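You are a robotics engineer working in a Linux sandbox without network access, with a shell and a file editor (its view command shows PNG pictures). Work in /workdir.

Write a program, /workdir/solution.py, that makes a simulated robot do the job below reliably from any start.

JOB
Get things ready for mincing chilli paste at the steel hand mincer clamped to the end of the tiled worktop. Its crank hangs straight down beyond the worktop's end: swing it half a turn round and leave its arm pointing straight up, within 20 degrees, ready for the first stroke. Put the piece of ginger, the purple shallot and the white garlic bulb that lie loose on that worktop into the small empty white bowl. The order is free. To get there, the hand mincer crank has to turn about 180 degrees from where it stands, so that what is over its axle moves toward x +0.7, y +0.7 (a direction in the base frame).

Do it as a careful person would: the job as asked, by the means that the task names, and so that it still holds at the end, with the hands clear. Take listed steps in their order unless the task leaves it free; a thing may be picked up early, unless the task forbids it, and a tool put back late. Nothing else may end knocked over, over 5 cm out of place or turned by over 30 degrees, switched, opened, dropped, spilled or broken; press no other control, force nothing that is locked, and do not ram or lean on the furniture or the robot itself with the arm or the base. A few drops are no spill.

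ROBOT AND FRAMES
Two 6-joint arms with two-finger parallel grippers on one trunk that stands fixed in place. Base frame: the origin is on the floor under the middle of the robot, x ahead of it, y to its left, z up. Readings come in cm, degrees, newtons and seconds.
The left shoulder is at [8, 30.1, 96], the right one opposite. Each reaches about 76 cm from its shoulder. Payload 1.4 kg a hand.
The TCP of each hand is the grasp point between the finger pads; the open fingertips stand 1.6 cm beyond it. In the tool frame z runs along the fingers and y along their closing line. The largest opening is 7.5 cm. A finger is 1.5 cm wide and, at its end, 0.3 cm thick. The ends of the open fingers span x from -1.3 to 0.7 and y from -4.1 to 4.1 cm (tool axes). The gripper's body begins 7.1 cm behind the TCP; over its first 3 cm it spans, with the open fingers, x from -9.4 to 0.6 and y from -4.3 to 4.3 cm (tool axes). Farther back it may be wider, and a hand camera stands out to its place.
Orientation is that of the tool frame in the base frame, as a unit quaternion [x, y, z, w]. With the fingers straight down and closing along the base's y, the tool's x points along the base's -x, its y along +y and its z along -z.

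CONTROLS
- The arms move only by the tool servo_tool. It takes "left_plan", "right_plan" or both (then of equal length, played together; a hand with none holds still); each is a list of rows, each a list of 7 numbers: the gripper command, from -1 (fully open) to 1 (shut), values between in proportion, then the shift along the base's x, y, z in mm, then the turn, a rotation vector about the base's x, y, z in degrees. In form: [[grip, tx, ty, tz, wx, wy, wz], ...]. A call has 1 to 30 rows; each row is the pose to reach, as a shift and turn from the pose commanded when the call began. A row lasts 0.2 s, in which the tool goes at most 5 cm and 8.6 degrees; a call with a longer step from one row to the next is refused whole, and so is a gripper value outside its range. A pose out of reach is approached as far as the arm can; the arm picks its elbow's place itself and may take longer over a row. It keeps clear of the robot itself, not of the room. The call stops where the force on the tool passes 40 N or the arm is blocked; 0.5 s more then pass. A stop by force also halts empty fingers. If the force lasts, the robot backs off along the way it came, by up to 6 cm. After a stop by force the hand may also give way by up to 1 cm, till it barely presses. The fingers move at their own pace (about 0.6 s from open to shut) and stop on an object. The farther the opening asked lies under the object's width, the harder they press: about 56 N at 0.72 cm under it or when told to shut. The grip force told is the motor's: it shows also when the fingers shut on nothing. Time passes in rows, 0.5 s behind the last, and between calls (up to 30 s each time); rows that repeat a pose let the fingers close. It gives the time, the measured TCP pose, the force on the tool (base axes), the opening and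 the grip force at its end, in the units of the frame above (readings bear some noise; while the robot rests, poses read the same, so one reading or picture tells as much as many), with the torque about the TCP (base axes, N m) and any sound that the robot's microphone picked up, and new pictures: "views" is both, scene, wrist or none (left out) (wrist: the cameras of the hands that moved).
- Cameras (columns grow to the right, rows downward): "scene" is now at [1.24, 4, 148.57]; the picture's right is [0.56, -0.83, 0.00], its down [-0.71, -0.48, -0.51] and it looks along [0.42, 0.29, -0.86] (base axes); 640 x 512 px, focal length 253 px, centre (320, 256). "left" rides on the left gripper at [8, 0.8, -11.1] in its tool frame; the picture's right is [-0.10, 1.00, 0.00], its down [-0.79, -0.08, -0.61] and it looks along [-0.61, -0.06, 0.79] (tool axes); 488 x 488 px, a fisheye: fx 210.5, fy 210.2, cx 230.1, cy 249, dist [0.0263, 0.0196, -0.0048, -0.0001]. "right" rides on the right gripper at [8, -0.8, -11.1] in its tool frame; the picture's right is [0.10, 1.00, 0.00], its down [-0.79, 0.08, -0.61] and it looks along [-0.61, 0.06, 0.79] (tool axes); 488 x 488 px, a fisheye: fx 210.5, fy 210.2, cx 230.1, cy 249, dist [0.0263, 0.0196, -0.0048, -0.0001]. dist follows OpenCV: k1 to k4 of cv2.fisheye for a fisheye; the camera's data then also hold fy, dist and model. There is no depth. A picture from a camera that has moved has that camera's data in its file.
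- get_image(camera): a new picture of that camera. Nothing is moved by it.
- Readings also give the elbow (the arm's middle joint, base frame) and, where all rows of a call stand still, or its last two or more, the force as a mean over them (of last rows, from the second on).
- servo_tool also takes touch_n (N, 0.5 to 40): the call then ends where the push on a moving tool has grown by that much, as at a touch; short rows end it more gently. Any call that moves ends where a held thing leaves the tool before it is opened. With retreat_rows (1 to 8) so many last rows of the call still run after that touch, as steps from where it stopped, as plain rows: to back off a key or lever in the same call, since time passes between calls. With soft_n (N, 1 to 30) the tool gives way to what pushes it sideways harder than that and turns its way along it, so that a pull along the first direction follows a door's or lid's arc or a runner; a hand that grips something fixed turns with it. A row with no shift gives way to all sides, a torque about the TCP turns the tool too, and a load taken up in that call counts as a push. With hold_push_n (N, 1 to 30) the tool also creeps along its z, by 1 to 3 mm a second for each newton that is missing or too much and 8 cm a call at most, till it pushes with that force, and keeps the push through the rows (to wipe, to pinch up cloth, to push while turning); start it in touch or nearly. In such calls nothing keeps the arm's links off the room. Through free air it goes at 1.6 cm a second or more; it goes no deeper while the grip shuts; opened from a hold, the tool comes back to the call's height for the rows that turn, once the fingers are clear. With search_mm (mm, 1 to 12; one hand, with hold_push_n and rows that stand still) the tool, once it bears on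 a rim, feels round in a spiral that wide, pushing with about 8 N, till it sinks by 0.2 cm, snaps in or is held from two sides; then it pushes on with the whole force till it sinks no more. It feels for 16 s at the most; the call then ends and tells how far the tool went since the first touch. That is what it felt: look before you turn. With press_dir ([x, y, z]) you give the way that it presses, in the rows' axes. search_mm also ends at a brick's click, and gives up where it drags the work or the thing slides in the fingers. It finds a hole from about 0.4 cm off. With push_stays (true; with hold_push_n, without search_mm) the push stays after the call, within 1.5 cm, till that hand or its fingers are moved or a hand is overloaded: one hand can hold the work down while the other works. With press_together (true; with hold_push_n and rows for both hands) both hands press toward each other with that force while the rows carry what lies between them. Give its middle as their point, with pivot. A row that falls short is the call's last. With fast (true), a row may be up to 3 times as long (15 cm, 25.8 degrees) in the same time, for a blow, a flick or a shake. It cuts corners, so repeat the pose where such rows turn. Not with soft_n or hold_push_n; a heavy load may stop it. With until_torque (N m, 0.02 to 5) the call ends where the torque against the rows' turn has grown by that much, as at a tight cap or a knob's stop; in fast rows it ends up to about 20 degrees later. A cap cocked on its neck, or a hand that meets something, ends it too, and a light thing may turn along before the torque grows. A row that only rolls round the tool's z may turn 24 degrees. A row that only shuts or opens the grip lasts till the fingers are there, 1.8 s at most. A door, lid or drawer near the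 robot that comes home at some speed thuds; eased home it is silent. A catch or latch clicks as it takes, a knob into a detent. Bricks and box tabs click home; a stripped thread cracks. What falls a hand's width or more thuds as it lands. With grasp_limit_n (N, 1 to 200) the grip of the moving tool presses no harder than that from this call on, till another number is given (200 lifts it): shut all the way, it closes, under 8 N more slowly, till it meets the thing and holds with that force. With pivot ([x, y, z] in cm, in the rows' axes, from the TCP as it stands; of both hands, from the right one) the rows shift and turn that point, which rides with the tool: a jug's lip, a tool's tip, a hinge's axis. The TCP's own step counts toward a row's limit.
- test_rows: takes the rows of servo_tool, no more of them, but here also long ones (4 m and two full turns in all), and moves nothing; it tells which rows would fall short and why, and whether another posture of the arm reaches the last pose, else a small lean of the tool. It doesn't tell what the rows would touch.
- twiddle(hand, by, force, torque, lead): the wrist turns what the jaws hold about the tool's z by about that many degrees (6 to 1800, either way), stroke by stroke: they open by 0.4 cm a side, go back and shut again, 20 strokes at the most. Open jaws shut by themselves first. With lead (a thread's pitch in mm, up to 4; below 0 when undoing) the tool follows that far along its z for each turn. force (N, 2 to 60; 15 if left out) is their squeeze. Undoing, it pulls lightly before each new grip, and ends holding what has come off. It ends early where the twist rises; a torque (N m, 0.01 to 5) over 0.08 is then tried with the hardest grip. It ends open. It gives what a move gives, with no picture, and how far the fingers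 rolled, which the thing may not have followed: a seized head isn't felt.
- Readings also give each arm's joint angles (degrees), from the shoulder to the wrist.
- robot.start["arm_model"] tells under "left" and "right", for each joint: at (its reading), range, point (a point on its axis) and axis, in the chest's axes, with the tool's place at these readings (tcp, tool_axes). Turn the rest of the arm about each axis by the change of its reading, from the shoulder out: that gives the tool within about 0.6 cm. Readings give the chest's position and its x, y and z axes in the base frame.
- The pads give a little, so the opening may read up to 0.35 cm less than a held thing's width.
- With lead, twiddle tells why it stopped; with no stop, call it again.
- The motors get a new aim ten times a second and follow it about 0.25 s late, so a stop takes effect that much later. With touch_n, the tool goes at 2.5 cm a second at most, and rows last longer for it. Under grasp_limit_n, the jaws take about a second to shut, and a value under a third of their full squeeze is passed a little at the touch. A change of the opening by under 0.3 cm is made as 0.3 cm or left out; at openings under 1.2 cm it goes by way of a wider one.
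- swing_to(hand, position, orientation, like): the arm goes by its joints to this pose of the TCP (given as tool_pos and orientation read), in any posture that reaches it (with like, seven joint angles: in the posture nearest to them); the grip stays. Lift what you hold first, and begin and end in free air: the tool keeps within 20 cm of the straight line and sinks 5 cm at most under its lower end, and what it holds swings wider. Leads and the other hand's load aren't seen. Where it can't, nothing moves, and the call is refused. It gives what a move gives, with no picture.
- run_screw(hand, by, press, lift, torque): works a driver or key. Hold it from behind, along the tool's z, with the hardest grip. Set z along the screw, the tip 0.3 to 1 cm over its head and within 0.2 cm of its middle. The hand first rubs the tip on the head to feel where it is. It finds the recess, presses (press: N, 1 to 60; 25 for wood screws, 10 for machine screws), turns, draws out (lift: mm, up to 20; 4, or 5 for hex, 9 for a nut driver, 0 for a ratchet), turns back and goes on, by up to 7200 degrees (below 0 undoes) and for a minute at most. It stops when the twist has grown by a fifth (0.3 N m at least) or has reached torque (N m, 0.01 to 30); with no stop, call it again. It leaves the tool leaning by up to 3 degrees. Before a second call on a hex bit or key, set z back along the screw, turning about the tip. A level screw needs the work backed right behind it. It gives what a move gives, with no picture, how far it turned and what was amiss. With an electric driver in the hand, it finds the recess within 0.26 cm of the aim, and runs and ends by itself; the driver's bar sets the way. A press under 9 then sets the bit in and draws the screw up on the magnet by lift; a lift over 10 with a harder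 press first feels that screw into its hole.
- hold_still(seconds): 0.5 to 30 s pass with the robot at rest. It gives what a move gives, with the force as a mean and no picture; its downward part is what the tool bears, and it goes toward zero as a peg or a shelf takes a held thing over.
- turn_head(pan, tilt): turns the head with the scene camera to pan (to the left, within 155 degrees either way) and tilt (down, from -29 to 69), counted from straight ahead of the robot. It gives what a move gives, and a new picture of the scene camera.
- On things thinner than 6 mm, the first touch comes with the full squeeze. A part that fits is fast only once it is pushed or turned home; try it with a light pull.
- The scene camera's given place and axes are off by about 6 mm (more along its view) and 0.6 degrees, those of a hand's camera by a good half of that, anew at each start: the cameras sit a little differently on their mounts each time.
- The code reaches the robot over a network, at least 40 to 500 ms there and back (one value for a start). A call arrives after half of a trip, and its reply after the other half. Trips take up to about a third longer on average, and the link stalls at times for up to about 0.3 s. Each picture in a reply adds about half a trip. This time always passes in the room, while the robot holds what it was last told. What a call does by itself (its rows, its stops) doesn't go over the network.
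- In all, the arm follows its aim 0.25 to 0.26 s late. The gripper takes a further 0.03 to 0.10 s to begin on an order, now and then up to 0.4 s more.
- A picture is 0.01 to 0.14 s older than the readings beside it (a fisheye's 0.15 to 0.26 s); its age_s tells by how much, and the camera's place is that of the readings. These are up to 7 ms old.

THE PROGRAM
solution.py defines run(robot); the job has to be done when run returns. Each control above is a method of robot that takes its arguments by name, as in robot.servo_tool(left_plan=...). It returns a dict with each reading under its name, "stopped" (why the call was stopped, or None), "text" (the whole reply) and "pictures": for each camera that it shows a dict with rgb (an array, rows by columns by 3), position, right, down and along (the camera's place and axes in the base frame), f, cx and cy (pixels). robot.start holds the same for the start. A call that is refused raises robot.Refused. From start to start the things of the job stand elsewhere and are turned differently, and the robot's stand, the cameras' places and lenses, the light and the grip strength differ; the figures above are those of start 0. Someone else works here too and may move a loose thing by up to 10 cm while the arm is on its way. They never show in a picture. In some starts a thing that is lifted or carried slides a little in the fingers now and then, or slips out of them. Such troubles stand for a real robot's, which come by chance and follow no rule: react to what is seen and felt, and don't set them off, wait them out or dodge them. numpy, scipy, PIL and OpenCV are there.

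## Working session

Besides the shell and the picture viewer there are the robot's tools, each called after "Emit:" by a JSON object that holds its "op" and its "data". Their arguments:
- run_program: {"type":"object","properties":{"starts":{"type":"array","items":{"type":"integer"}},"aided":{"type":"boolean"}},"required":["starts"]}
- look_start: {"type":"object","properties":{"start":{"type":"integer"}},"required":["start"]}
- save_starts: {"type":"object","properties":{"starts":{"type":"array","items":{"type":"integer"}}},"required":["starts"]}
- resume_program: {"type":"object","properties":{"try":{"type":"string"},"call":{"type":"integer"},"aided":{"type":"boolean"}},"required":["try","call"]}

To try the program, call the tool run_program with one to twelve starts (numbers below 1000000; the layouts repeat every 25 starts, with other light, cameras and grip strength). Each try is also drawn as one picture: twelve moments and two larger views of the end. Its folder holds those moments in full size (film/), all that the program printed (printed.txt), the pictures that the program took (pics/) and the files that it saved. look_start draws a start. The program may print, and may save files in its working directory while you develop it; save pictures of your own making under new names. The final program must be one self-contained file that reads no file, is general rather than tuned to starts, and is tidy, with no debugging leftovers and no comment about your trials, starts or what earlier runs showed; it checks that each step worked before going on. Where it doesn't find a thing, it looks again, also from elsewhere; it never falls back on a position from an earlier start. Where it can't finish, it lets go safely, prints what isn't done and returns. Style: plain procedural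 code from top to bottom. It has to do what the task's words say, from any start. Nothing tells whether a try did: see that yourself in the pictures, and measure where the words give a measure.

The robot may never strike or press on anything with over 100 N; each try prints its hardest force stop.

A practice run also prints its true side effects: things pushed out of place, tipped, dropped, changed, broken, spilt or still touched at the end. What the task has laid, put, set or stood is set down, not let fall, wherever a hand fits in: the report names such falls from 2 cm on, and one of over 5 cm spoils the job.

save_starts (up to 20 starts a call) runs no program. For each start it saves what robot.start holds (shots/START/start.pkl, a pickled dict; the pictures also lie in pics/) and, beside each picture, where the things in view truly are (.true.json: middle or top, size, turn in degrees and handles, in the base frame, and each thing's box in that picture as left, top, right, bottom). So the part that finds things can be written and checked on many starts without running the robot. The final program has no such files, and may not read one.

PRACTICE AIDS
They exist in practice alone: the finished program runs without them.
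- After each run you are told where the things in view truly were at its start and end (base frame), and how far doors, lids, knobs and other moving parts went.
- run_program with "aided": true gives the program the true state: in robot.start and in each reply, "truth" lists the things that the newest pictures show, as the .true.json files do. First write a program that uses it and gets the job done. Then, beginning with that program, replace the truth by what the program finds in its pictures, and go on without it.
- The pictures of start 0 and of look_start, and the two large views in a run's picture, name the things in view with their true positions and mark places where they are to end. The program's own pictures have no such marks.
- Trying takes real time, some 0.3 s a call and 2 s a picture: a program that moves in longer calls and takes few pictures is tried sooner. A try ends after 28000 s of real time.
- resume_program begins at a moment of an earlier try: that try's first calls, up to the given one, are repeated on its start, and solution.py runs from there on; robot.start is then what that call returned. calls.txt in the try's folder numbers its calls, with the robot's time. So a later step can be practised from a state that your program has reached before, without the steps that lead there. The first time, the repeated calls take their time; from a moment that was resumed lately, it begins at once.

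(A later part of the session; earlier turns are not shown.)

```bash
cd /workdir; cat src/p2_sight.py
```

```text
# ---------------------------------------------------------------- shapes

WORKTOP = 73.9
TO_WALL = np.array([1.0, 1.0, 0.0]) / np.sqrt(2)
OFF_END = np.cross(UP, TO_WALL)
ROOM_AXES = np.array([TO_WALL, OFF_END, UP])

# Tint is log(red / green) and log(green / blue) against the worktop's. Level is the height over the
# worktop of the middle that is tracked: the rim's for a dish. Length is that of the axis of a long thing.
KINDS = {
    "bowl": SimpleNamespace(tint=(0.027, 0.058), radius=5.9, level=5.55, height=5.6, length=0.0, dish=True),
    "plate": SimpleNamespace(tint=(-0.80, 0.42), radius=10.0, level=2.2, height=2.4, length=0.0, dish=True),
    "ginger": SimpleNamespace(tint=(0.25, 0.41), radius=1.6, level=1.3, height=2.7, length=5.2, dish=False),
    "garlic": SimpleNamespace(tint=(0.065, 0.055), radius=2.1, level=1.7, height=3.7, length=0.0, dish=False),
    "shallot": SimpleNamespace(tint=(0.40, 0.15), radius=1.4, level=1.4, height=3.1, length=0.0, dish=False),
    "grip": SimpleNamespace(tint=(0.27, 0.33), radius=1.2, level=3.5, height=4.7, length=6.3, dish=False),
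}
LOOSE = ("ginger", "garlic", "shallot")


def unit(vectors):
    """The vectors, scaled to length 1."""
    return vectors / np.linalg.norm(vectors, axis=-1, keepdims=True)


def box_points(xs, ys, zs):
    """All triples of these values."""
    return np.stack(np.meshgrid(xs, ys, zs), -1).reshape(-1, 3)


def finger_points(gap, side):
    """Points on one finger, in the tool frame."""
    points = []
    for z in np.linspace(1.6, -6.2, 11):
        back = np.interp(z, [-6.2, -5, -4, -2, 0, 1.6], [-9.6, -9.5, -7.2, -4.2, -2.0, -0.6])
        thick = np.interp(z, [-5.8, 1.6], [2.4, 0.3])
        points.append(box_points(np.linspace(back, 0.65, 4), side * (gap / 2 + np.array([0, thick])), z))
    return np.vstack(points)


def hand_parts(gap):
    """Points on the two fingers, the body with its motor and the camera, in the tool frame."""
    body = np.vstack([box_points(np.linspace(-9.4, 0.6, 5), np.linspace(-4.6, 4.6, 7), [-6.8, -10]),
                      box_points([-7.6, -1.2], [-3.2, 0, 3.2], [-13, -17, -22])])
    camera = box_points([3, 5.5, 7.4, 10.3], [-2.2, 0, 2.2], [-10.6, -13.6])
    return finger_points(gap, -1), finger_points(gap, 1), body, camera


def thing_points(name, middle, axis):
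    """Points on a loose thing: a ball, drawn out along its axis if it is long."""
    kind = KINDS[name]
    ball = unit(np.delete(box_points(*[[-1.0, 0.0, 1.0]] * 3), 13, 0))
    if not kind.length:
        return middle + kind.radius * ball
    stations = [(-0.62, 0.5), (-0.3, 0.75), (0.0, 0.95), (0.3, 0.75), (0.62, 0.5)]
    return np.vstack([middle + at * kind.length * axis + size * kind.radius * ball for at, size in stations])


# ---------------------------------------------------------------- pictures

def to_pixels(lens, points):
    """Pixels of points that are given in the camera's frame."""
    x, y, z = np.moveaxis(points, -1, 0)
    if lens.get("model") == "fisheye":
        radial = np.hypot(x, y) + 1e-9
        angle = np.arctan2(radial, z)
        scale = angle * np.polyval([*lens["dist"][::-1], 1], angle ** 2) / radial
    else:
        scale = 1 / np.maximum(z, 1e-3)
    return np.stack([lens["cx"] + lens["f"] * scale * x, lens["cy"] + lens.get("fy", lens["f"]) * scale * y], -1)


def to_rays(lens, pixels):
    """Unit rays of pixels, in the camera's frame."""
    x, y = (pixels[..., 0] - lens["cx"]) / lens["f"], (pixels[..., 1] - lens["cy"]) / lens.get("fy", lens["f"])
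    if lens.get("model") != "fisheye":
        return unit(np.stack([x, y, np.ones_like(x)], -1))
    angle = radial = np.hypot(x, y) + 1e-9
    for _ in range(10):
        angle = radial / np.polyval([*lens["dist"][::-1], 1], angle ** 2)
    return np.stack([x * np.sin(angle) / radial, y * np.sin(angle) / radial, np.cos(angle)], -1)


def told_camera(picture):
    """A camera's place and orientation as the robot tells them."""
    axes = np.array([picture["right"], picture["down"], picture["along"]], float).T
    return np.array(picture["position"], float), Rotation.from_matrix(axes)


def sample(view, image, points):
    """An image's values where these points in the room appear; nan outside of it."""
    seen = to_pixels(view.lens, (points - view.place) @ view.turn.as_matrix()).astype(np.float32)
    return cv2.remap(image, seen, None, cv2.INTER_LINEAR, borderValue=(np.nan,) * 4)


def grid_around(middle, reach, step, axes=np.eye(3)[:2]):
    """A square grid of points in the plane of two axes; level if they are left out."""
    steps = np.arange(-round(reach / step), round(reach / step) + 1) * step
    return middle + steps[None, :, None] * axes[0] + steps[:, None, None] * axes[1]


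def meet_plane(view, ray, point, normal=UP):
    """Where a ray of the camera meets the plane through a point."""
    direction = view.turn.apply(ray)
    return view.place + direction * ((point - view.place) @ normal) / (direction @ normal)


def hidden_by_hand(job, hand, lens):
    """The pixels of a hand's camera that show the hand, what it holds or the black border."""
    arm = job.arms[hand]
    parts = list(hand_parts(job.reading[hand + "_finger_gap"])[:3])
    if arm.load is not None:
        parts.append(arm.load.points)
    errors = job.errors[hand]
    turn = (arm.mount_turn * Rotation.from_rotvec(errors[:3], degrees=True)).as_matrix()
    hidden = np.ones(lens["rgb"].shape[:2], np.uint8)
    cv2.circle(hidden, (round(lens["cx"]), round(lens["cy"])), round(1.15 * lens["f"]), 0, -1)
    for part in parts:
        pixels = to_pixels(lens, (part - arm.mount - arm.mount_turn.apply(errors[3:6])) @ turn)
        cv2.fillConvexPoly(hidden, cv2.convexHull(pixels.round().astype(np.int32)), 1)
    return cv2.dilate(hidden, cv2.getStructuringElement(cv2.MORPH_ELLIPSE, (11, 11))) > 0


def colours_of(rgb, hidden):
    """Tint and log brightness of each pixel. Thin highlights are filled in; wide ones and hidden pixels are nan."""
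    red, green, blue = np.moveaxis(np.log(rgb.astype(np.float32) + 6), -1, 0)
    usable = (rgb.max(2) < 253).astype(np.float32)[..., None]
    total = cv2.GaussianBlur(np.dstack([red - green, green - blue, green, np.ones_like(green)]) * usable, (0, 0), 0.7)
    colour = total[..., :3] / np.maximum(total[..., 3:], 1e-6)
    colour[hidden | (total[..., 3] < 0.1)] = np.nan
    return colour


def make_view(job, camera, picture):
    """Work a picture up: its colours and the camera's orientation in the room."""
    rgb = np.asarray(picture["rgb"])
    view = SimpleNamespace(camera=camera, lens=picture, sights={}, joints=None)
    hidden = np.zeros(rgb.shape[:2], bool)
    if camera in job.arms:
        arm = job.arms[camera]
        place, turn = told_camera(picture)
        turn = turn * arm.mount_turn.inv()
        view.joints = joints_for(camera, place - turn.apply(arm.mount), turn)
        hidden = hidden_by_hand(job, camera, picture)
        if job.reading[camera + "_finger_gap"] > FULL_GAP - 0.05:
            arm.brightest = np.maximum(arm.brightest, rgb[..., 1].astype(np.float32))
            arm.tips = find_fingertips(arm, picture)
    view.colour = colours_of(rgb, hidden)
    places, turns = camera_poses(job, camera, [view], job.errors[camera])
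    view.place, view.turn = places[0], turns[0]
    view.room_turn, view.room_weight = align_with_room(view, hidden)
    view.turn = view.room_turn
    job.views.append(view)
    return view


def find_fingertips(arm, lens):
    """Pairs of an open fingertip in the tool frame and its ray, from what has stayed dark in all pictures."""
    found = []
    for side in (-1, 1):
        tip = np.array([0.65, side * (FULL_GAP / 2 + 0.2), 1.6])
        corner = (to_pixels(lens, arm.mount_turn.inv().apply(tip - arm.mount)) - 18).round().astype(int)
        patch = arm.brightest[corner[1]:corner[1] + 48, corner[0]:corner[0] + 37]
        patch = cv2.resize(patch, None, fx=4, fy=4, interpolation=cv2.INTER_LINEAR)
        dark, bright = np.percentile(patch[-24:], 10), np.percentile(patch[:64], 40)
        labels = cv2.connectedComponents((patch < (dark + bright) / 2).astype(np.uint8))[1]
        rows, columns = np.nonzero(labels == labels[-1, patch[-1].argmin()])
        top, end = rows.min(), columns[rows < rows.min() + 12]
        around = patch[max(top - 24, 0):max(top - 8, 1), max(end.min() - 12, 0):end.max() + 12]
        if bright > 1.6 * dark and top > 12 and np.ptp(end) < 32 and around.min() > 0.4 * dark + 0.6 * bright:
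            found.append((tip, to_rays(lens, corner + np.array([end.mean(), top]) / 4 - [0.4, 1.0])))
    return found


def align_with_room(view, hidden):
    """The camera's orientation at which straight edges run along the room's axes, and how well it is known."""
    gray = cv2.cvtColor(np.ascontiguousarray(view.lens["rgb"]), cv2.COLOR_RGB2GRAY)
    segments = cv2.createLineSegmentDetector().detect(gray)[0]
    ends = np.zeros((0, 2, 2)) if segments is None else segments.reshape(-1, 2, 2).astype(float)
    length = np.linalg.norm(ends[:, 0] - ends[:, 1], axis=1)
    column, row = np.clip(ends.mean(1), 0, np.array(gray.shape[::-1]) - 1).astype(int).T
    keep = (length > 10) & ~hidden[row, column]
    rays, length = to_rays(view.lens, ends[keep]), length[keep]
    normals, middles = unit(np.cross(rays[:, 0], rays[:, 1])), unit(rays.sum(1))
    turn, each = view.turn, np.arange(len(length))
    for spread in (6, 5, 4, 3, 2, 1.5, 1, 0.7, 0.5, 0.5, 0.5):
        across = normals @ turn.as_matrix().T
        lever = np.sqrt(np.maximum(1 - (middles @ turn.as_matrix().T @ ROOM_AXES.T) ** 2, 0)) + 1e-3
        misses = np.degrees(across @ ROOM_AXES.T) / lever
        axis = np.abs(misses).argmin(1)
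        miss, lever = misses[each, axis], lever[each, axis]
        variance = spread ** 2 + (20 / length) ** 2
        weight = np.minimum(length, 60) / 20 / variance / (1 + miss ** 2 / variance) ** 2 * (lever > 0.25)
        slopes = np.cross(across, ROOM_AXES[axis]) / lever[:, None]
        information = (slopes.T * weight) @ slopes + np.eye(3) / 25
        pull = (slopes.T * weight) @ miss + (turn * view.turn.inv()).as_rotvec(degrees=True) / 25
        turn = Rotation.from_rotvec(-np.linalg.solve(information, pull), degrees=True) * turn
    covariance = 2 * np.linalg.inv(information) + 0.25 ** 2 * np.eye(3)
    return turn, np.linalg.cholesky(np.linalg.inv(covariance)).T


# ---------------------------------------------------------------- finding things

def ground_colour(view, middle, reach):
    """The commonest pale colour round a place: the worktop's, or the wall's behind the crank."""
    colours = sample(view, view.colour, grid_around(middle, reach, reach / 40)).reshape(-1, 3)
    colours = colours[np.abs(colours[:, :2]).max(1) < 0.25]
    if len(colours) < 100:
        return None
    colours = colours[colours[:, 2] > np.percentile(colours[:, 2], 85) - 0.45]
    seeds = colours[::len(colours) // 150 + 1]
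    close = np.linalg.norm(colours[None, :, :2] - seeds[:, None, :2], axis=2) < 0.022
    return np.median(colours[close[close.sum(1).argmax()]], 0)


def likeness(colour, tint):
    """From 0 for the ground's colour and for strange ones to 1 for this tint."""
    tint = np.array(tint, np.float32)
    size = np.linalg.norm(tint)
    along = colour[..., :2] @ tint / size ** 2
    across = (colour[..., 0] * tint[1] - colour[..., 1] * tint[0]) / size ** 2
    width = 0.3 * np.abs(along) + 0.03 / size
    return np.clip(along, 0, 1) / (1 + (across / width) ** 4) / (1 + (along / 2.2) ** 8)


def bare(colour):
    """1 where the worktop itself shows."""
    plain = (np.linalg.norm(colour[..., :2], axis=-1) < 0.045) & (colour[..., 2] > -0.8)
    return np.where(np.isnan(colour[..., 2]), np.nan, plain).astype(np.float32)


def mean_within(image, inner, outer):
    """The mean of the known values in a ring round each cell, and the share of them that is known."""
    span = np.arange(-int(outer), int(outer) + 1)
    distance = np.hypot(*np.meshgrid(span, span))
    ring = ((distance >= inner) & (distance <= outer)).astype(np.float32)
    known, total = (cv2.filter2D(layer.astype(np.float32), -1, ring / ring.sum(), borderType=cv2.BORDER_CONSTANT)
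                    for layer in (~np.isnan(image), np.nan_to_num(image)))
    return total / np.maximum(known, 0.05), known


def search(view, colour, like, name, middle, reach, allowed):
    """The level place within reach of a middle that looks most like the thing, and how much so, up to 1."""
    kind = KINDS[name]
    step = min(kind.radius / 5, 0.5)
    points = grid_around(middle, reach + 2.6 * kind.radius, step)
    seen = sample(view, like, points)
    inner = (1.15 if kind.dish else 1.6) * kind.radius / step
    inside, known = mean_within(seen, 0, (0.95 if kind.dish else 0.8) * kind.radius / step)
    score = (inside - mean_within(seen, inner, inner + 1.5 / step)[0]) * np.minimum(known / 0.6, 1)
    if allowed is None:
        score *= np.minimum(mean_within(bare(sample(view, colour, points)), inner, inner + 1.5 / step)[0] / 0.3, 1)
    else:
        score *= allowed(points)
    score[np.linalg.norm(points - middle, axis=2) > reach] = 0
    best = np.unravel_index(score.argmax(), score.shape)
    view.score = score[best]  #DBG
    return points[best], score[best]


def facing_axes(view, middle):
    """Two axes at right angles to the line of sight to a place."""
    sight = unit(middle - view.place)
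    first = unit(np.cross(sight, view.turn.apply([0, 1, 0])))
    return np.array([first, np.cross(sight, first)])


def fit_outline(view, like, name, middle):
    """Fit a circle to a round thing's outline. Gives its middle and how many cm that may be off, or None."""
    kind = KINDS[name]
    axes = np.eye(3)[:2] if kind.dish else facing_axes(view, middle)
    angles = np.linspace(0, 2 * np.pi, 48, endpoint=False)
    spokes = np.c_[np.cos(angles), np.sin(angles)]
    radius = kind.radius
    for _ in range(3):
        radii = radius + min(0.8 * radius, 2.2) * np.linspace(-1, 1, 41)
        along = sample(view, like, middle + radii[None, :, None] * (spokes @ axes)[:, None])
        windows = np.lib.stride_tricks.sliding_window_view(along, 13, axis=1)
        drop = np.nan_to_num(windows @ np.array([1, 2, 3, 4, 4, 3, 0, -3, -4, -4, -3, -2, -1]) / 17, nan=-1)
        at = drop[:, 1:-1].argmax(1) + 1
        before, best, after = (drop[np.arange(48), at + shift] for shift in (-1, 0, 1))
        good = (best > 0.25) & (np.minimum(before, after) > -1) & (best >= np.maximum(before, after))
        if kind.dish:
            sight = middle + radius * spokes @ axes - view.place
            good &= np.sum(sight[:, :2] * spokes, 1) > 0.25 * sight[:, 2]
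        if good.sum() < 13:
            return None
        edges = radii[at[good] + 6, None] * spokes[good]
        noise = 0.04 + 0.7 * np.linalg.norm(middle - view.place) / view.lens["f"]
        slack = 0.03 * kind.radius if kind.dish else 0.15 * kind.radius

        def misfit(circle):
            off_circle = np.linalg.norm(edges - circle[:2], axis=1) - circle[2]
            return np.r_[off_circle / noise, 2 * (circle[2] - kind.radius) / slack]

        fit = least_squares(misfit, [0, 0, radius], loss="cauchy")
        middle, radius = middle + fit.x[:2] @ axes, fit.x[2]
    agree = np.abs(fit.fun[:-1]) < 2.5
    view.info = (int(agree.sum()), round(radius, 2))  #DBG
    if agree.sum() < 13 or abs(radius / kind.radius - 1) > (0.15 if kind.dish else 0.3):
        return None
    slopes = np.vstack([np.c_[spokes[good][agree], np.ones(agree.sum())] / noise / 2, [0, 0, 1 / slack]])
    return middle, np.sqrt(np.linalg.eigvalsh(np.linalg.inv(slopes.T @ slopes)[:2, :2])[-1]), None


def fit_blob(view, like, name, middle):
    """The middle of a long thing's patch, how many cm that may be off and its level axis, or None."""
    kind = KINDS[name]
    points = grid_around(middle, 8, 0.1, facing_axes(view, middle))
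    seen = sample(view, like, points)
    patch = cv2.morphologyEx((seen > 0.45).astype(np.uint8), cv2.MORPH_CLOSE, np.ones((5, 5), np.uint8))
    labels = cv2.connectedComponents(patch)[1]
    patch = labels == np.bincount(labels[70:91, 70:91].ravel(), minlength=2)[1:].argmax() + 1
    area = patch.sum() * 0.01 / (2 * kind.radius * (kind.length + kind.radius))
    rim = (cv2.dilate(patch.astype(np.uint8), np.ones((5, 5), np.uint8)) > 0) & ~patch
    view.info = (round(area, 2), round(np.isnan(seen[rim]).mean(), 2))  #DBG
    if not 0.25 < area < 1.6 or np.isnan(seen[rim]).mean() > 0.12:
        return None
    rays = points[patch] - view.place
    sight = rays.mean(0)
    level = rays[:, :2] * ((middle[2] - view.place[2]) / rays[:, 2:])
    spread = np.cov(level.T) - np.outer(sight[:2], sight[:2]) / sight[2] ** 2 * (kind.height - kind.level) ** 2 / 5
    axis = np.r_[np.linalg.eigh(spread)[1][:, 1], 0]
    # The nearer end looks larger, so the middle is taken in the plane through the axis.
    normal = sight - (sight @ axis) * axis
    depth = np.clip((sight @ normal) / (rays @ normal), 0.7, 1.4)
    centre = view.place + np.average(rays * depth[:, None], 0, depth ** 3)
    return centre, 0.15 + 3 * np.isnan(seen[rim]).mean(), axis


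def spot(view, name, middle, reach, allowed=None, bowl=None):
    """Look for a thing near a place, on the bare worktop unless a test of places or a bowl round it is given.

    Gives its ray, the ray's doubt in degrees, its place, its axis and its score, or None.
    """
    kind = KINDS[name]
    view.score = view.info = None  #DBG
    if bowl is None:
        ground, tint = ground_colour(view, middle, max(reach, 10) + 1.5 * kind.radius), kind.tint
    else:
        ground, tint = ground_colour(view, bowl, 4), np.subtract(kind.tint, KINDS["bowl"].tint)
    if ground is None:
        return None
    colour = view.colour - ground
    like = likeness(colour, tint)
    if kind.dish:
        like[colour[..., 0] > 0.11] = np.nan  # what lies in a dish tells nothing about the dish
    rough, score = search(view, colour, like, name, middle, reach, allowed)
    if score < (0.55 if allowed is None else 0.4):
        return None
    fit = (fit_blob if kind.length else fit_outline)(view, like, name, rough)
    if fit is None:
        return None
    centre, doubt, axis = fit
    ray = view.turn.inv().apply(unit(centre - view.place))
    doubt = np.hypot(0.25, np.degrees(np.hypot(doubt, 0.08) / np.linalg.norm(centre - view.place)))
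    return SimpleNamespace(ray=ray, doubt=doubt, place=meet_plane(view, ray, middle), axis=axis, score=score)


# ---------------------------------------------------------------- calibration

TIP_DOUBT = 0.25  # degrees by which a fingertip's ray may be off
# How far off each camera's turn and place on its mount and the six joints of its arm may be.
ERROR_SPREAD = {
    "scene": np.array([0.6, 0.6, 0.6, 0.45, 0.45, 0.8, 1, 1, 1, 1, 1, 1]),
    "left": np.array([0.35, 0.35, 0.35, 0.3, 0.3, 0.6, 0.6, 0.6, 1.2, 3, 2, 2.5]),
    "right": np.array([0.35, 0.35, 0.35, 0.3, 0.3, 0.6, 0.6, 0.6, 1.2, 3, 2, 2.5]),
}


def camera_poses(job, camera, views, errors):
    """Where a camera truly was at these views, given its errors."""
    if camera in job.arms:
        arm = job.arms[camera]
        places, turns = offset_pose(camera, np.array([view.joints for view in views]), errors[6:])
        places, turns = places + turns.apply(arm.mount), turns * arm.mount_turn
    else:
        places, turns = zip(*[told_camera(view.lens) for view in views])
        places, turns = np.array(places), Rotation.concatenate(turns)
    return places + turns.apply(errors[3:6]), turns * Rotation.from_rotvec(errors[:3], degrees=True)


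def calibrate(job):
    """Fit the errors of cameras and joints, and the landmarks' places, to all that has been seen."""
    groups = []
    for camera in ERROR_SPREAD:
        views = [view for view in job.views if view.camera == camera]
        sights = [(k, mark, sight.ray, sight.doubt)
                  for k, view in enumerate(views) for mark, sight in view.sights.items()]
        tips = job.arms[camera].tips if camera in job.arms else []
        if views:
            groups.append((camera, views, Rotation.concatenate([view.room_turn.inv() for view in views]),
                           np.array([view.room_weight for view in views]),
                           [np.array(column) for column in zip(*sights)], np.array(tips)))
    first = np.array([mark.first for mark in job.marks]).reshape(-1, 3)
    cut = 12 * len(groups)

    def misfit(guess):
        marks = guess[cut:].reshape(-1, 3)
        parts = [(marks - first) / [30, 30, 0.25]]
        for (camera, views, from_room, weights, sights, tips), errors in zip(groups, guess[:cut].reshape(-1, 12)):
            places, turns = camera_poses(job, camera, views, errors)
            parts += [errors / ERROR_SPREAD[camera] / 2,
                      np.einsum("nij,nj->ni", weights, (turns * from_room).as_rotvec(degrees=True)) / 2]
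            if sights:
                k, mark, rays, doubts = sights
                parts.append(np.degrees(turns[k].apply(rays) - unit(marks[mark] - places[k])) / doubts[:, None] / 2)
            if len(tips):
                arm = job.arms[camera]
                seen = Rotation.from_rotvec(errors[:3], degrees=True).apply(tips[:, 1])
                due = unit(arm.mount_turn.inv().apply(tips[:, 0] - arm.mount) - errors[3:6])
                parts.append(np.degrees(seen - due) / TIP_DOUBT / 2)
        return np.concatenate([part.ravel() for part in parts])

    guess = np.concatenate([job.errors[group[0]] for group in groups] + [mark.place for mark in job.marks])
    guess = least_squares(misfit, guess, loss="soft_l1", max_nfev=12, ftol=1e-3).x
    guess = least_squares(misfit, guess, loss="cauchy", max_nfev=8, ftol=1e-3).x
    job.cost = misfit(guess)  #DBG
    for mark, place in zip(job.marks, guess[cut:].reshape(-1, 3)):
        mark.place = place
    for (camera, views, *_), errors in zip(groups, guess[:cut].reshape(-1, 12)):
        job.errors[camera] = errors
        if camera in job.arms:
            job.arms[camera].offsets = errors[6:]
        for view, place, turn in zip(views, *camera_poses(job, camera, views, errors)):
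            view.place, view.turn = place, turn


def sight_miss(job, view, name, sight):
    """How far the ray of a sight passes by the thing's landmark."""
    return np.linalg.norm(np.cross(job.marks[job.things[name].mark].place - view.place, view.turn.apply(sight.ray)))


def note_sight(job, view, name, sight, still_within=1.5):
    """Enter a sight of a thing. A thing that is new or has been moved becomes a new landmark."""
    thing = job.things.get(name)
    if thing is None or sight_miss(job, view, name, sight) > still_within:
        if thing is not None: print("    MOVED", name, view.camera, round(sight_miss(job, view, name, sight), 1), round(still_within, 1))  #DBG
        job.marks.append(SimpleNamespace(first=sight.place, place=sight.place))
        thing = job.things[name] = SimpleNamespace(mark=len(job.marks) - 1, axis=None)
    thing.place, thing.axis = sight.place, sight.axis
    view.sights[thing.mark] = sight
```

```bash
cd /workdir; cat src/p3_look.py src/p5_crank.py src/p6_main.py
```

```text
# ---------------------------------------------------------------- looking round

SAFE_LEVEL = WORKTOP + 7.6  # over the bowl's rim
PARKED = {"left": ([31.0, 37.5, 99.0], 15), "right": ([29.0, -35.0, 99.0], 0)}  # place and heading
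WITHIN_REACH = np.array([50.0, 5.0, WORKTOP]), 36  # middle and radius of what is searched on the worktop
HEAD_AIMS = [(10, 54), (-5, 58), (22, 50)]
# Reach, height over the worktop, lean and roll of the hand for the views that calibrate an arm.
SURVEY_POSES = [(48, 16, 12, 85), (40, 18, 25, 0), (50, 15, 35, -85)]


def tool_points(arm, gap=None):
    """Points on a hand and on what it holds, in the tool frame."""
    parts = hand_parts(arm.gap if gap is None else gap)
    return np.vstack(parts if arm.load is None else [*parts, arm.load.points])


def carried(points, places, turns):
    """Points of the tool frame in the room, for each of many poses."""
    return places[:, None] + points @ turns.as_matrix().transpose(0, 2, 1)


def travel(job, hand, place, turn):
    """Go to a true pose by the joints, rising where the hand would dip toward what stands on the worktop."""
    arm = job.arms[hand]
    places, turns = offset_pose(hand, np.linspace(arm.aim, motor_joints(job, hand, place, turn), 17), arm.offsets)
    rise = np.maximum(SAFE_LEVEL - carried(tool_points(arm), places, turns)[..., 2].min(1), 0)
    arrived = play(job, hand, motor_joints(job, hand, places + rise[:, None] * UP, turns), pace=2.8)
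    return arrived and np.linalg.norm(true_pose(job, hand)[0] - places[-1] - rise[-1] * UP) < 3


def park(job, hand):
    """Take an arm out of the head camera's view and out of the other arm's way."""
    place, heading = PARKED[hand]
    if np.linalg.norm(true_pose(job, hand)[0] - place) > 4:
        travel(job, hand, place, hand_turn(heading, 12))


def take_view(job, camera):
    """A new picture of a camera, worked up."""
    if camera in job.arms:
        play(job, camera, [job.arms[camera].aim])
    return make_view(job, camera, job.robot.get_image(camera=camera)["pictures"][camera])


def head_view(job, pan, tilt):
    """Turn the head and work its picture up."""
    job.reading = job.robot.turn_head(pan=pan, tilt=tilt)
    return make_view(job, "scene", job.reading["pictures"]["scene"])


def through_bowl(job, view, ray, margin=0.2):
    """Whether a ray goes into the bowl's opening, made wider by a margin."""
    if "bowl" not in job.things:
        return False
    bowl = job.things["bowl"].place
    return np.linalg.norm(meet_plane(view, ray, bowl) - bowl) < KINDS["bowl"].radius + margin


def is_gone(view, name, place):
    """Whether the bare worktop shows where a thing has been."""
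    ground = ground_colour(view, place, 14)
    if ground is None:
        return False
    seen = bare(sample(view, view.colour - ground, grid_around(place, 0.6 * KINDS[name].radius, 0.2)))
    return np.nan_to_num(seen).mean() > 0.55


def follow_things(job, view, still_within=1.5):
    """Find again in a view what stands on the worktop, where it was or moved. Gives the names of what was seen."""
    sights = {}
    for name, thing in job.things.items():
        place = np.r_[job.marks[thing.mark].place[:2], WORKTOP + KINDS[name].level]
        sight = spot(view, name, place, 13 if name == "bowl" else 6 if np.isinf(still_within) else 3)
        if sight is None and np.isfinite(still_within) and is_gone(view, name, place):
            sight = spot(view, name, place, 14)
        if sight is not None and (name not in LOOSE or not through_bowl(job, view, sight.ray)):
            sights[name] = sight
    # What all sights miss by is put down to the arm's errors, not to the things being moved.
    misses = [sight_miss(job, view, name, sight) for name, sight in sights.items()]
    shared = min(*misses, 2.0) if len(misses) > 1 else 0
    for name, sight in sights.items():
        note_sight(job, view, name, sight, still_within + shared)
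    return list(sights)


def refit(job, view):
    """Calibrate with a new view, and take the places of the things in it from that view."""
    calibrate(job)
    for name, thing in job.things.items():
        if thing.mark in view.sights:
            thing.place = meet_plane(view, view.sights[thing.mark].ray, np.array([0, 0, WORKTOP + KINDS[name].level]))


def look(job, hand):
    """Look at the worktop with a hand's camera. Gives the view and the names of what was seen."""
    view = take_view(job, hand)
    seen = follow_things(job, view)
    refit(job, view)
    return view, seen


def spot_anywhere(job, view, name):
    """Search a view for a thing anywhere within reach on the worktop."""
    middle, reach = WITHIN_REACH
    sight = spot(view, name, middle + KINDS[name].level * UP, reach)
    return None if sight is None or (name in LOOSE and through_bowl(job, view, sight.ray)) else sight


def spot_in_bowl(job, view, name):
    """Search a view for a thing inside the bowl."""
    bowl = job.things["bowl"].place
    sight = spot(view, name, np.r_[bowl[:2], WORKTOP + 1.5 + KINDS[name].level], 4.5, lambda points: 1, bowl)
    return sight if sight is not None and through_bowl(job, view, sight.ray, -0.4) else None


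def map_clutter(job, view):
    """Note how far each place of the worktop is from whatever else lies on it."""
    middle, reach = WITHIN_REACH
    points = grid_around(middle + UP, reach + 12, 0.5)
    ground = ground_colour(view, middle, reach)
    if ground is None:
        return
    colour = sample(view, view.colour - ground, points)
    plain = cv2.morphologyEx((bare(colour) == 1).astype(np.uint8), cv2.MORPH_OPEN, np.ones((3, 3), np.uint8))
    top = np.zeros_like(plain)
    outlines = cv2.findContours(plain, cv2.RETR_EXTERNAL, cv2.CHAIN_APPROX_SIMPLE)[0]
    cv2.fillConvexPoly(top, cv2.convexHull(max(outlines, key=cv2.contourArea)), 1)
    clutter = (cv2.erode(top, np.ones((5, 5), np.uint8)) > 0) & (np.linalg.norm(colour[..., :2], axis=2) > 0.08)
    for name, thing in job.things.items():
        if name in LOOSE or name == "bowl":
            kind = KINDS[name]
            shown = meet_plane(view, view.turn.inv().apply(thing.place - view.place), middle + UP)
            for centre in (thing.place, shown):
                clutter &= np.linalg.norm((points - centre)[..., :2], axis=2) > kind.radius + kind.length / 2 + 1.8
    job.clutter = points[0, 0, :2], 0.5 * cv2.distanceTransform((~clutter).astype(np.uint8), cv2.DIST_L2, 3)


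def survey_views(job, hand, middle):
    """Three views of the worktop from well above it, with the hand in quite different postures."""
    base = ARM_BASE[hand]
    toward = unit((middle - base)[:2])
    heading = np.degrees(np.arctan2(toward[1], toward[0]))
    set_gap(job, hand, FULL_GAP)
    views = []
    for reach, height, lean, roll in SURVEY_POSES:
        place = np.r_[base[:2] + reach * toward, WORKTOP + height]
        travel(job, hand, place, hand_turn(heading, lean, roll * np.sign(base[1])))
        views.append(take_view(job, hand))
    return views


def ready_arm(job, hand):
    """Clear the way for an arm, and calibrate it at its first use."""
    park(job, OTHER[hand])
    if job.arms[hand].calibrated:
        return
    places = [thing.place for name, thing in job.things.items() if name != "plate"]
    views = survey_views(job, hand, np.mean(places, 0) if places else WITHIN_REACH[0])
    for still_within in (np.inf, 1.5):
        calibrate(job)
        for view in views:
            view.sights = {}
            follow_things(job, view, still_within)
    calibrate(job)
    for thing in job.things.values():
        thing.place = job.marks[thing.mark].place
    job.arms[hand].calibrated = True




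# ---------------------------------------------------------------- the crank

CRANK_RADIUS = 11.0
CRANK_SEARCH = np.array([58.0, 52.0, WORKTOP + KINDS["grip"].level]), 20  # middle and radius of what is searched
CRANK_TURN = hand_turn(45, 70, -90)  # fingers nearly level toward the wall, one over and one under the grip
CRANK_SQUEEZE = 6  # N, so light that the grip can turn between the fingers
GRIP_IN_TOOL = np.array([-0.8, 0.0, -2.6])
MOST_LEAD = 8.0  # cm by which the command may run ahead of the soft arm


def crank_arm(angle):
    """From the axle to the wooden grip. The angle is 0 when it hangs and grows as it swings up on the near side."""
    angle = np.radians(angle)
    return -CRANK_RADIUS * (np.multiply.outer(np.sin(angle), TO_WALL) + np.multiply.outer(np.cos(angle), UP))


def spot_grip(job, view, place, reach):
    """Look for the crank's wooden grip, which lies level along the axle, beyond all that is on the worktop."""
    edge = max((thing.place @ OFF_END for thing in job.things.values()), default=-np.inf)
    sight = spot(view, "grip", place, reach, lambda points: points @ OFF_END > edge + 4)
    if sight is None or abs(unit(np.cross(view.turn.apply(sight.ray), sight.axis)) @ OFF_END) > 0.3:
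        return None
    return sight


def crank_views(job):
    """Views of the crank with the hands clear of it, one after another: the head's, then the left hand's."""
    park(job, "right")
    travel(job, "left", [29, -2, 98], hand_turn(-45, 15))
    yield head_view(job, 35, 50)
    for place in ([42, 36, 106], [48, 30, 104]):
        travel(job, "left", place, hand_turn(40, 45))
        yield take_view(job, "left")


def find_axle(job):
    """Find the hanging grip, and give the place on the axle over it, or None."""
    for view in crank_views(job):
        calibrate(job)
        sight = spot_grip(job, view, *CRANK_SEARCH)
        if sight is not None:
            return sight.place - crank_arm(0)
    return None


def see_crank_angle(job, axle):
    """The crank's angle as it is seen with the hands clear, or None."""
    for view in crank_views(job):
        calibrate(job)
        for rest in (180, 0):
            sight = spot_grip(job, view, axle + crank_arm(rest), 8)
            if sight is not None:
                angles = rest + np.arange(-40, 31)
                # A part of the grip may be hidden, so only the miss across the axle counts.
                misses = (axle + crank_arm(angles) - view.place) @ np.cross(view.turn.apply(sight.ray), OFF_END)
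                return angles[np.abs(misses).argmin()]
    return None


def before_grip(place, distance):
    """The TCP's place when the hand is this far short of holding a grip there."""
    return place - CRANK_TURN.apply(GRIP_IN_TOOL + distance * UP)


def take_grip(job, place):
    """Close in on the grip, crossing the rays to it from view to view, and take hold. Tells whether it is held."""
    if not travel(job, "left", before_grip(place, 18) + 6 * UP, CRANK_TURN):
        return False
    weights, weighted, count = np.eye(3) / 2.0 ** 2, place / 2.0 ** 2, 0
    for distance, rise in ((18, 6), (13, -2), (7, 0)):
        if distance < 10 and not count:
            return False
        aim = before_grip(place, distance) + rise * UP
        if not move_straight(job, "left", aim, CRANK_TURN):
            return False
        view = take_view(job, "left")
        calibrate(job)
        sight = spot_grip(job, view, place, 5)
        if sight is not None:
            ray = view.turn.apply(sight.ray)
            across = (np.eye(3) - np.outer(ray, ray)) / (0.012 * np.linalg.norm(place - view.place)) ** 2
            weights, weighted, count = weights + across, weighted + across @ view.place, count + 1
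            place = np.linalg.solve(weights, weighted)
        print("  grip", distance, sight is not None, view.info, (place - TR["hand mincer crank"]["handles"][0]) @ ROOM_AXES.T)  #DBG
    aim = before_grip(place, 0)
    if count < 2 or not move_straight(job, "left", aim, CRANK_TURN) or not settle(job, "left", aim, CRANK_TURN, 0.3):
        return False
    return 1.7 < set_gap(job, "left", 0, grasp_limit_n=CRANK_SQUEEZE) < 3.2


def held_grip(job):
    """Where the grip is while the left hand holds it."""
    place, turn = true_pose(job, "left")
    return place + turn.apply(GRIP_IN_TOOL)


def yielding(joints, force):
    """By how much the left arm's soft joints give when the tool pushes with this force, and the tool with them."""
    place = tool_pose("left", joints)[0]
    levers = (tool_pose("left", joints + 0.1 * np.eye(6))[0] - place) / np.radians(0.1)
    give = levers @ force / 100 / JOINT_STIFFNESS
    return np.degrees(give), give @ levers


def swing_crank(job, angle, goal):
    """Swing the held grip round the axle, pushing along the arc as hard as it takes. Gives the angle reached.

    The grip rolls along the fingers as it turns, so the middle of the hand's circle is tracked on the way.
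    """
    axle, doubt = held_grip(job) - crank_arm(angle), 0.1 ** 2 * np.eye(3)
    fingers = CRANK_TURN.apply(UP)
    way, push = np.sign(goal - angle), 2.0
    for _ in range(40):
        left = way * (goal - angle)
        if left < 1.5:
            break
        steps = angle + way * np.minimum([4, 8], left)
        joints = motor_joints(job, "left", before_grip(axle + crank_arm(steps), 0), CRANK_TURN)
        along = way * unit(crank_arm(steps[-1] + 90))
        give, shift = yielding(joints[-1], along)
        push = min(push, MOST_LEAD / np.linalg.norm(shift))
        play(job, "left", joints + push * give, pace=1.0)
        if job.reading["left_finger_gap"] < 1.2:
            break
        spoke = held_grip(job) - axle
        spoke -= (spoke @ OFF_END) * OFF_END
        outward = unit(spoke)
        doubt += 0.12 ** 2 * np.outer(fingers, fingers) + 0.02 ** 2 * np.eye(3)
        gain = doubt @ outward / (outward @ doubt @ outward + 0.05 ** 2)
        doubt -= np.outer(gain, outward @ doubt)
        step = gain * (np.linalg.norm(spoke) - CRANK_RADIUS)
        axle, spoke = axle + step, spoke - step
        angle = (np.degrees(np.arctan2(-spoke @ TO_WALL, -spoke @ UP)) + 90) % 360 - 90
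        if TRACE: job.robot.get_image(camera="left")  #DBG
        SW.append("%.0f(%.0f):%.1f/%.1f" % (angle, TR["hand mincer crank"]["now"], push, (axle - TR["hand mincer crank"]["handles"][0]) @ TO_WALL + crank_arm(TR["hand mincer crank"]["now"]) @ TO_WALL))  #DBG
        short = np.radians(way * (steps[-1] - angle)) * CRANK_RADIUS
        push = np.clip(push + np.clip(0.6 * short / (shift @ along), -2.5, 2), -3, 14)
    play(job, "left", [read_joints(job, "left")], pace=1.0)
    return angle


def leave_grip(job):
    """Open the hand and draw it straight back from the grip."""
    set_gap(job, "left", FULL_GAP)
    place, turn = true_pose(job, "left")
    move_straight(job, "left", place - 11 * turn.apply(UP), turn)


# ---------------------------------------------------------------- the job

def begin(robot):
    """All that the program keeps while it works."""
    job = SimpleNamespace(robot=robot, reading=robot.start, arms={}, views=[], marks=[], things={}, in_bowl={},
                          misses=dict.fromkeys(LOOSE, 0), clutter=None,
                          errors={camera: np.zeros(12) for camera in ERROR_SPREAD})
    for hand in ARM_BASE:
        place, turn = told_camera(robot.start["pictures"][hand])
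        to_tool = Rotation.from_quat(robot.start[hand + "_orientation"]).inv()
        job.arms[hand] = SimpleNamespace(
            aim=read_joints(job, hand), offsets=np.zeros(6), gap=FULL_GAP, load=None, calibrated=False,
            mount=to_tool.apply(place - robot.start[hand + "_tool_pos"]), mount_turn=to_tool * turn,
            brightest=0, tips=[], failed={name: [] for name in LOOSE})
    return job


def take_stock(job, view, found):
    """Search a view for what isn't found yet: the dishes first, then the things on the worktop and in the bowl."""
    for name in [name for name in ("bowl", "plate", *LOOSE) if name not in found]:
        if name in LOOSE and "bowl" not in found:
            return
        outside = spot_anywhere(job, view, name)
        dbg = view.score, view.info  #DBG
        inside = spot_in_bowl(job, view, name) if name in LOOSE else None
        print("    stock", name, "out", *dbg, outside is not None, "in", view.score, view.info, inside is not None)  #DBG
        if inside is not None and (outside is None or inside.score > outside.score + 0.1):
            note_in_bowl(job, name, inside.place, inside.axis, seen=True)
            found.add(name)
        elif outside is not None:
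            note_sight(job, view, name, outside)
            job.in_bowl.pop(name, None)
            found.add(name)


def worktop_views(job):
    """Views of the worktop, one after another: the head's with the arms out of its way, then those of each hand."""
    for hand in job.arms:
        park(job, hand)
    for pan, tilt in HEAD_AIMS:
        yield head_view(job, pan, tilt)
    for hand in job.arms:
        ready_arm(job, hand)
        for view in survey_views(job, hand, job.things["bowl"].place if "bowl" in job.things else WITHIN_REACH[0]):
            follow_things(job, view)
            yield view


def survey(job):
    """Find the bowl and the loose things anew, from one view after another till all of them are found."""
    found, overview = {name for name, content in job.in_bowl.items() if content.seen}, None
    for view in worktop_views(job):
        overview = overview or view
        calibrate(job)
        take_stock(job, view, found)
        job.things = {name: thing for name, thing in job.things.items() if name in found}
        if found >= {"bowl", *LOOSE}:
            break
    map_clutter(job, overview)


def fill_bowl(job):
    """Fetch the loose things, those that have given trouble last, till a fresh look shows none on the worktop."""
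    survey(job)
    for hand in reversed(job.arms):
        ready_arm(job, hand)
    for _ in range(12):
        left_out = [name for name in LOOSE if name in job.things]
        print("survey", job.reading["clock"], list(job.things), {k: v.seen for k, v in job.in_bowl.items()})  #DBG
        if not left_out or "bowl" not in job.things:
            return
        for name in sorted(left_out, key=lambda name: sum(len(arm.failed[name]) for arm in job.arms.values())):
            if job.misses[name] >= 2:
                shove(job, name)
                break
            if not fetch(job, name):
                print("FETCH FAILED", name)  #DBG
                break
        survey(job)


def raise_crank(job):
    """Swing the crank up, and again if it doesn't stay there. Tells whether it is seen to stand up."""
    axle = find_axle(job)
    if axle is None:
        return False
    angle, goal = 0, 181
    goal = fake_goal(job, goal)  #DBG
    for _ in range(5):
        ready_arm(job, "left")
        reached = angle
        if take_grip(job, axle + crank_arm(angle)):
            reached = swing_crank(job, angle, goal)
        leave_grip(job)
        angle = see_crank_angle(job, axle)
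        print("crank", round(reached, 1), "seen", angle, "true", TR["hand mincer crank"]["now"], *SW[-3:])  #DBG
        if angle is None:
            return False
        # A crank that is still seen aloft has stayed where it was let go, which the hand tells better than the head.
        if angle > 90 and min(abs(angle - 180), abs(reached - 180)) <= 12:
            return True
        if reached > goal - 5 and abs(angle) < 90:
            # A crank that has fallen swings through and comes to rest on the side that it fell from.
            goal += 6 * np.sign(angle)
    return False


def run(robot):
    """Fill the bowl, raise the crank, take the hands clear and tell what isn't done."""
    job = begin(robot)
    fill_bowl(job)
    crank_up = raise_crank(job)
    park(job, "left")
    for name in LOOSE:
        if name not in job.in_bowl or not job.in_bowl[name].seen:
            print(f"Not done: the {name} is not seen in the bowl.")
    if not crank_up:
        print("Not done: the crank is not seen to point up.")
```

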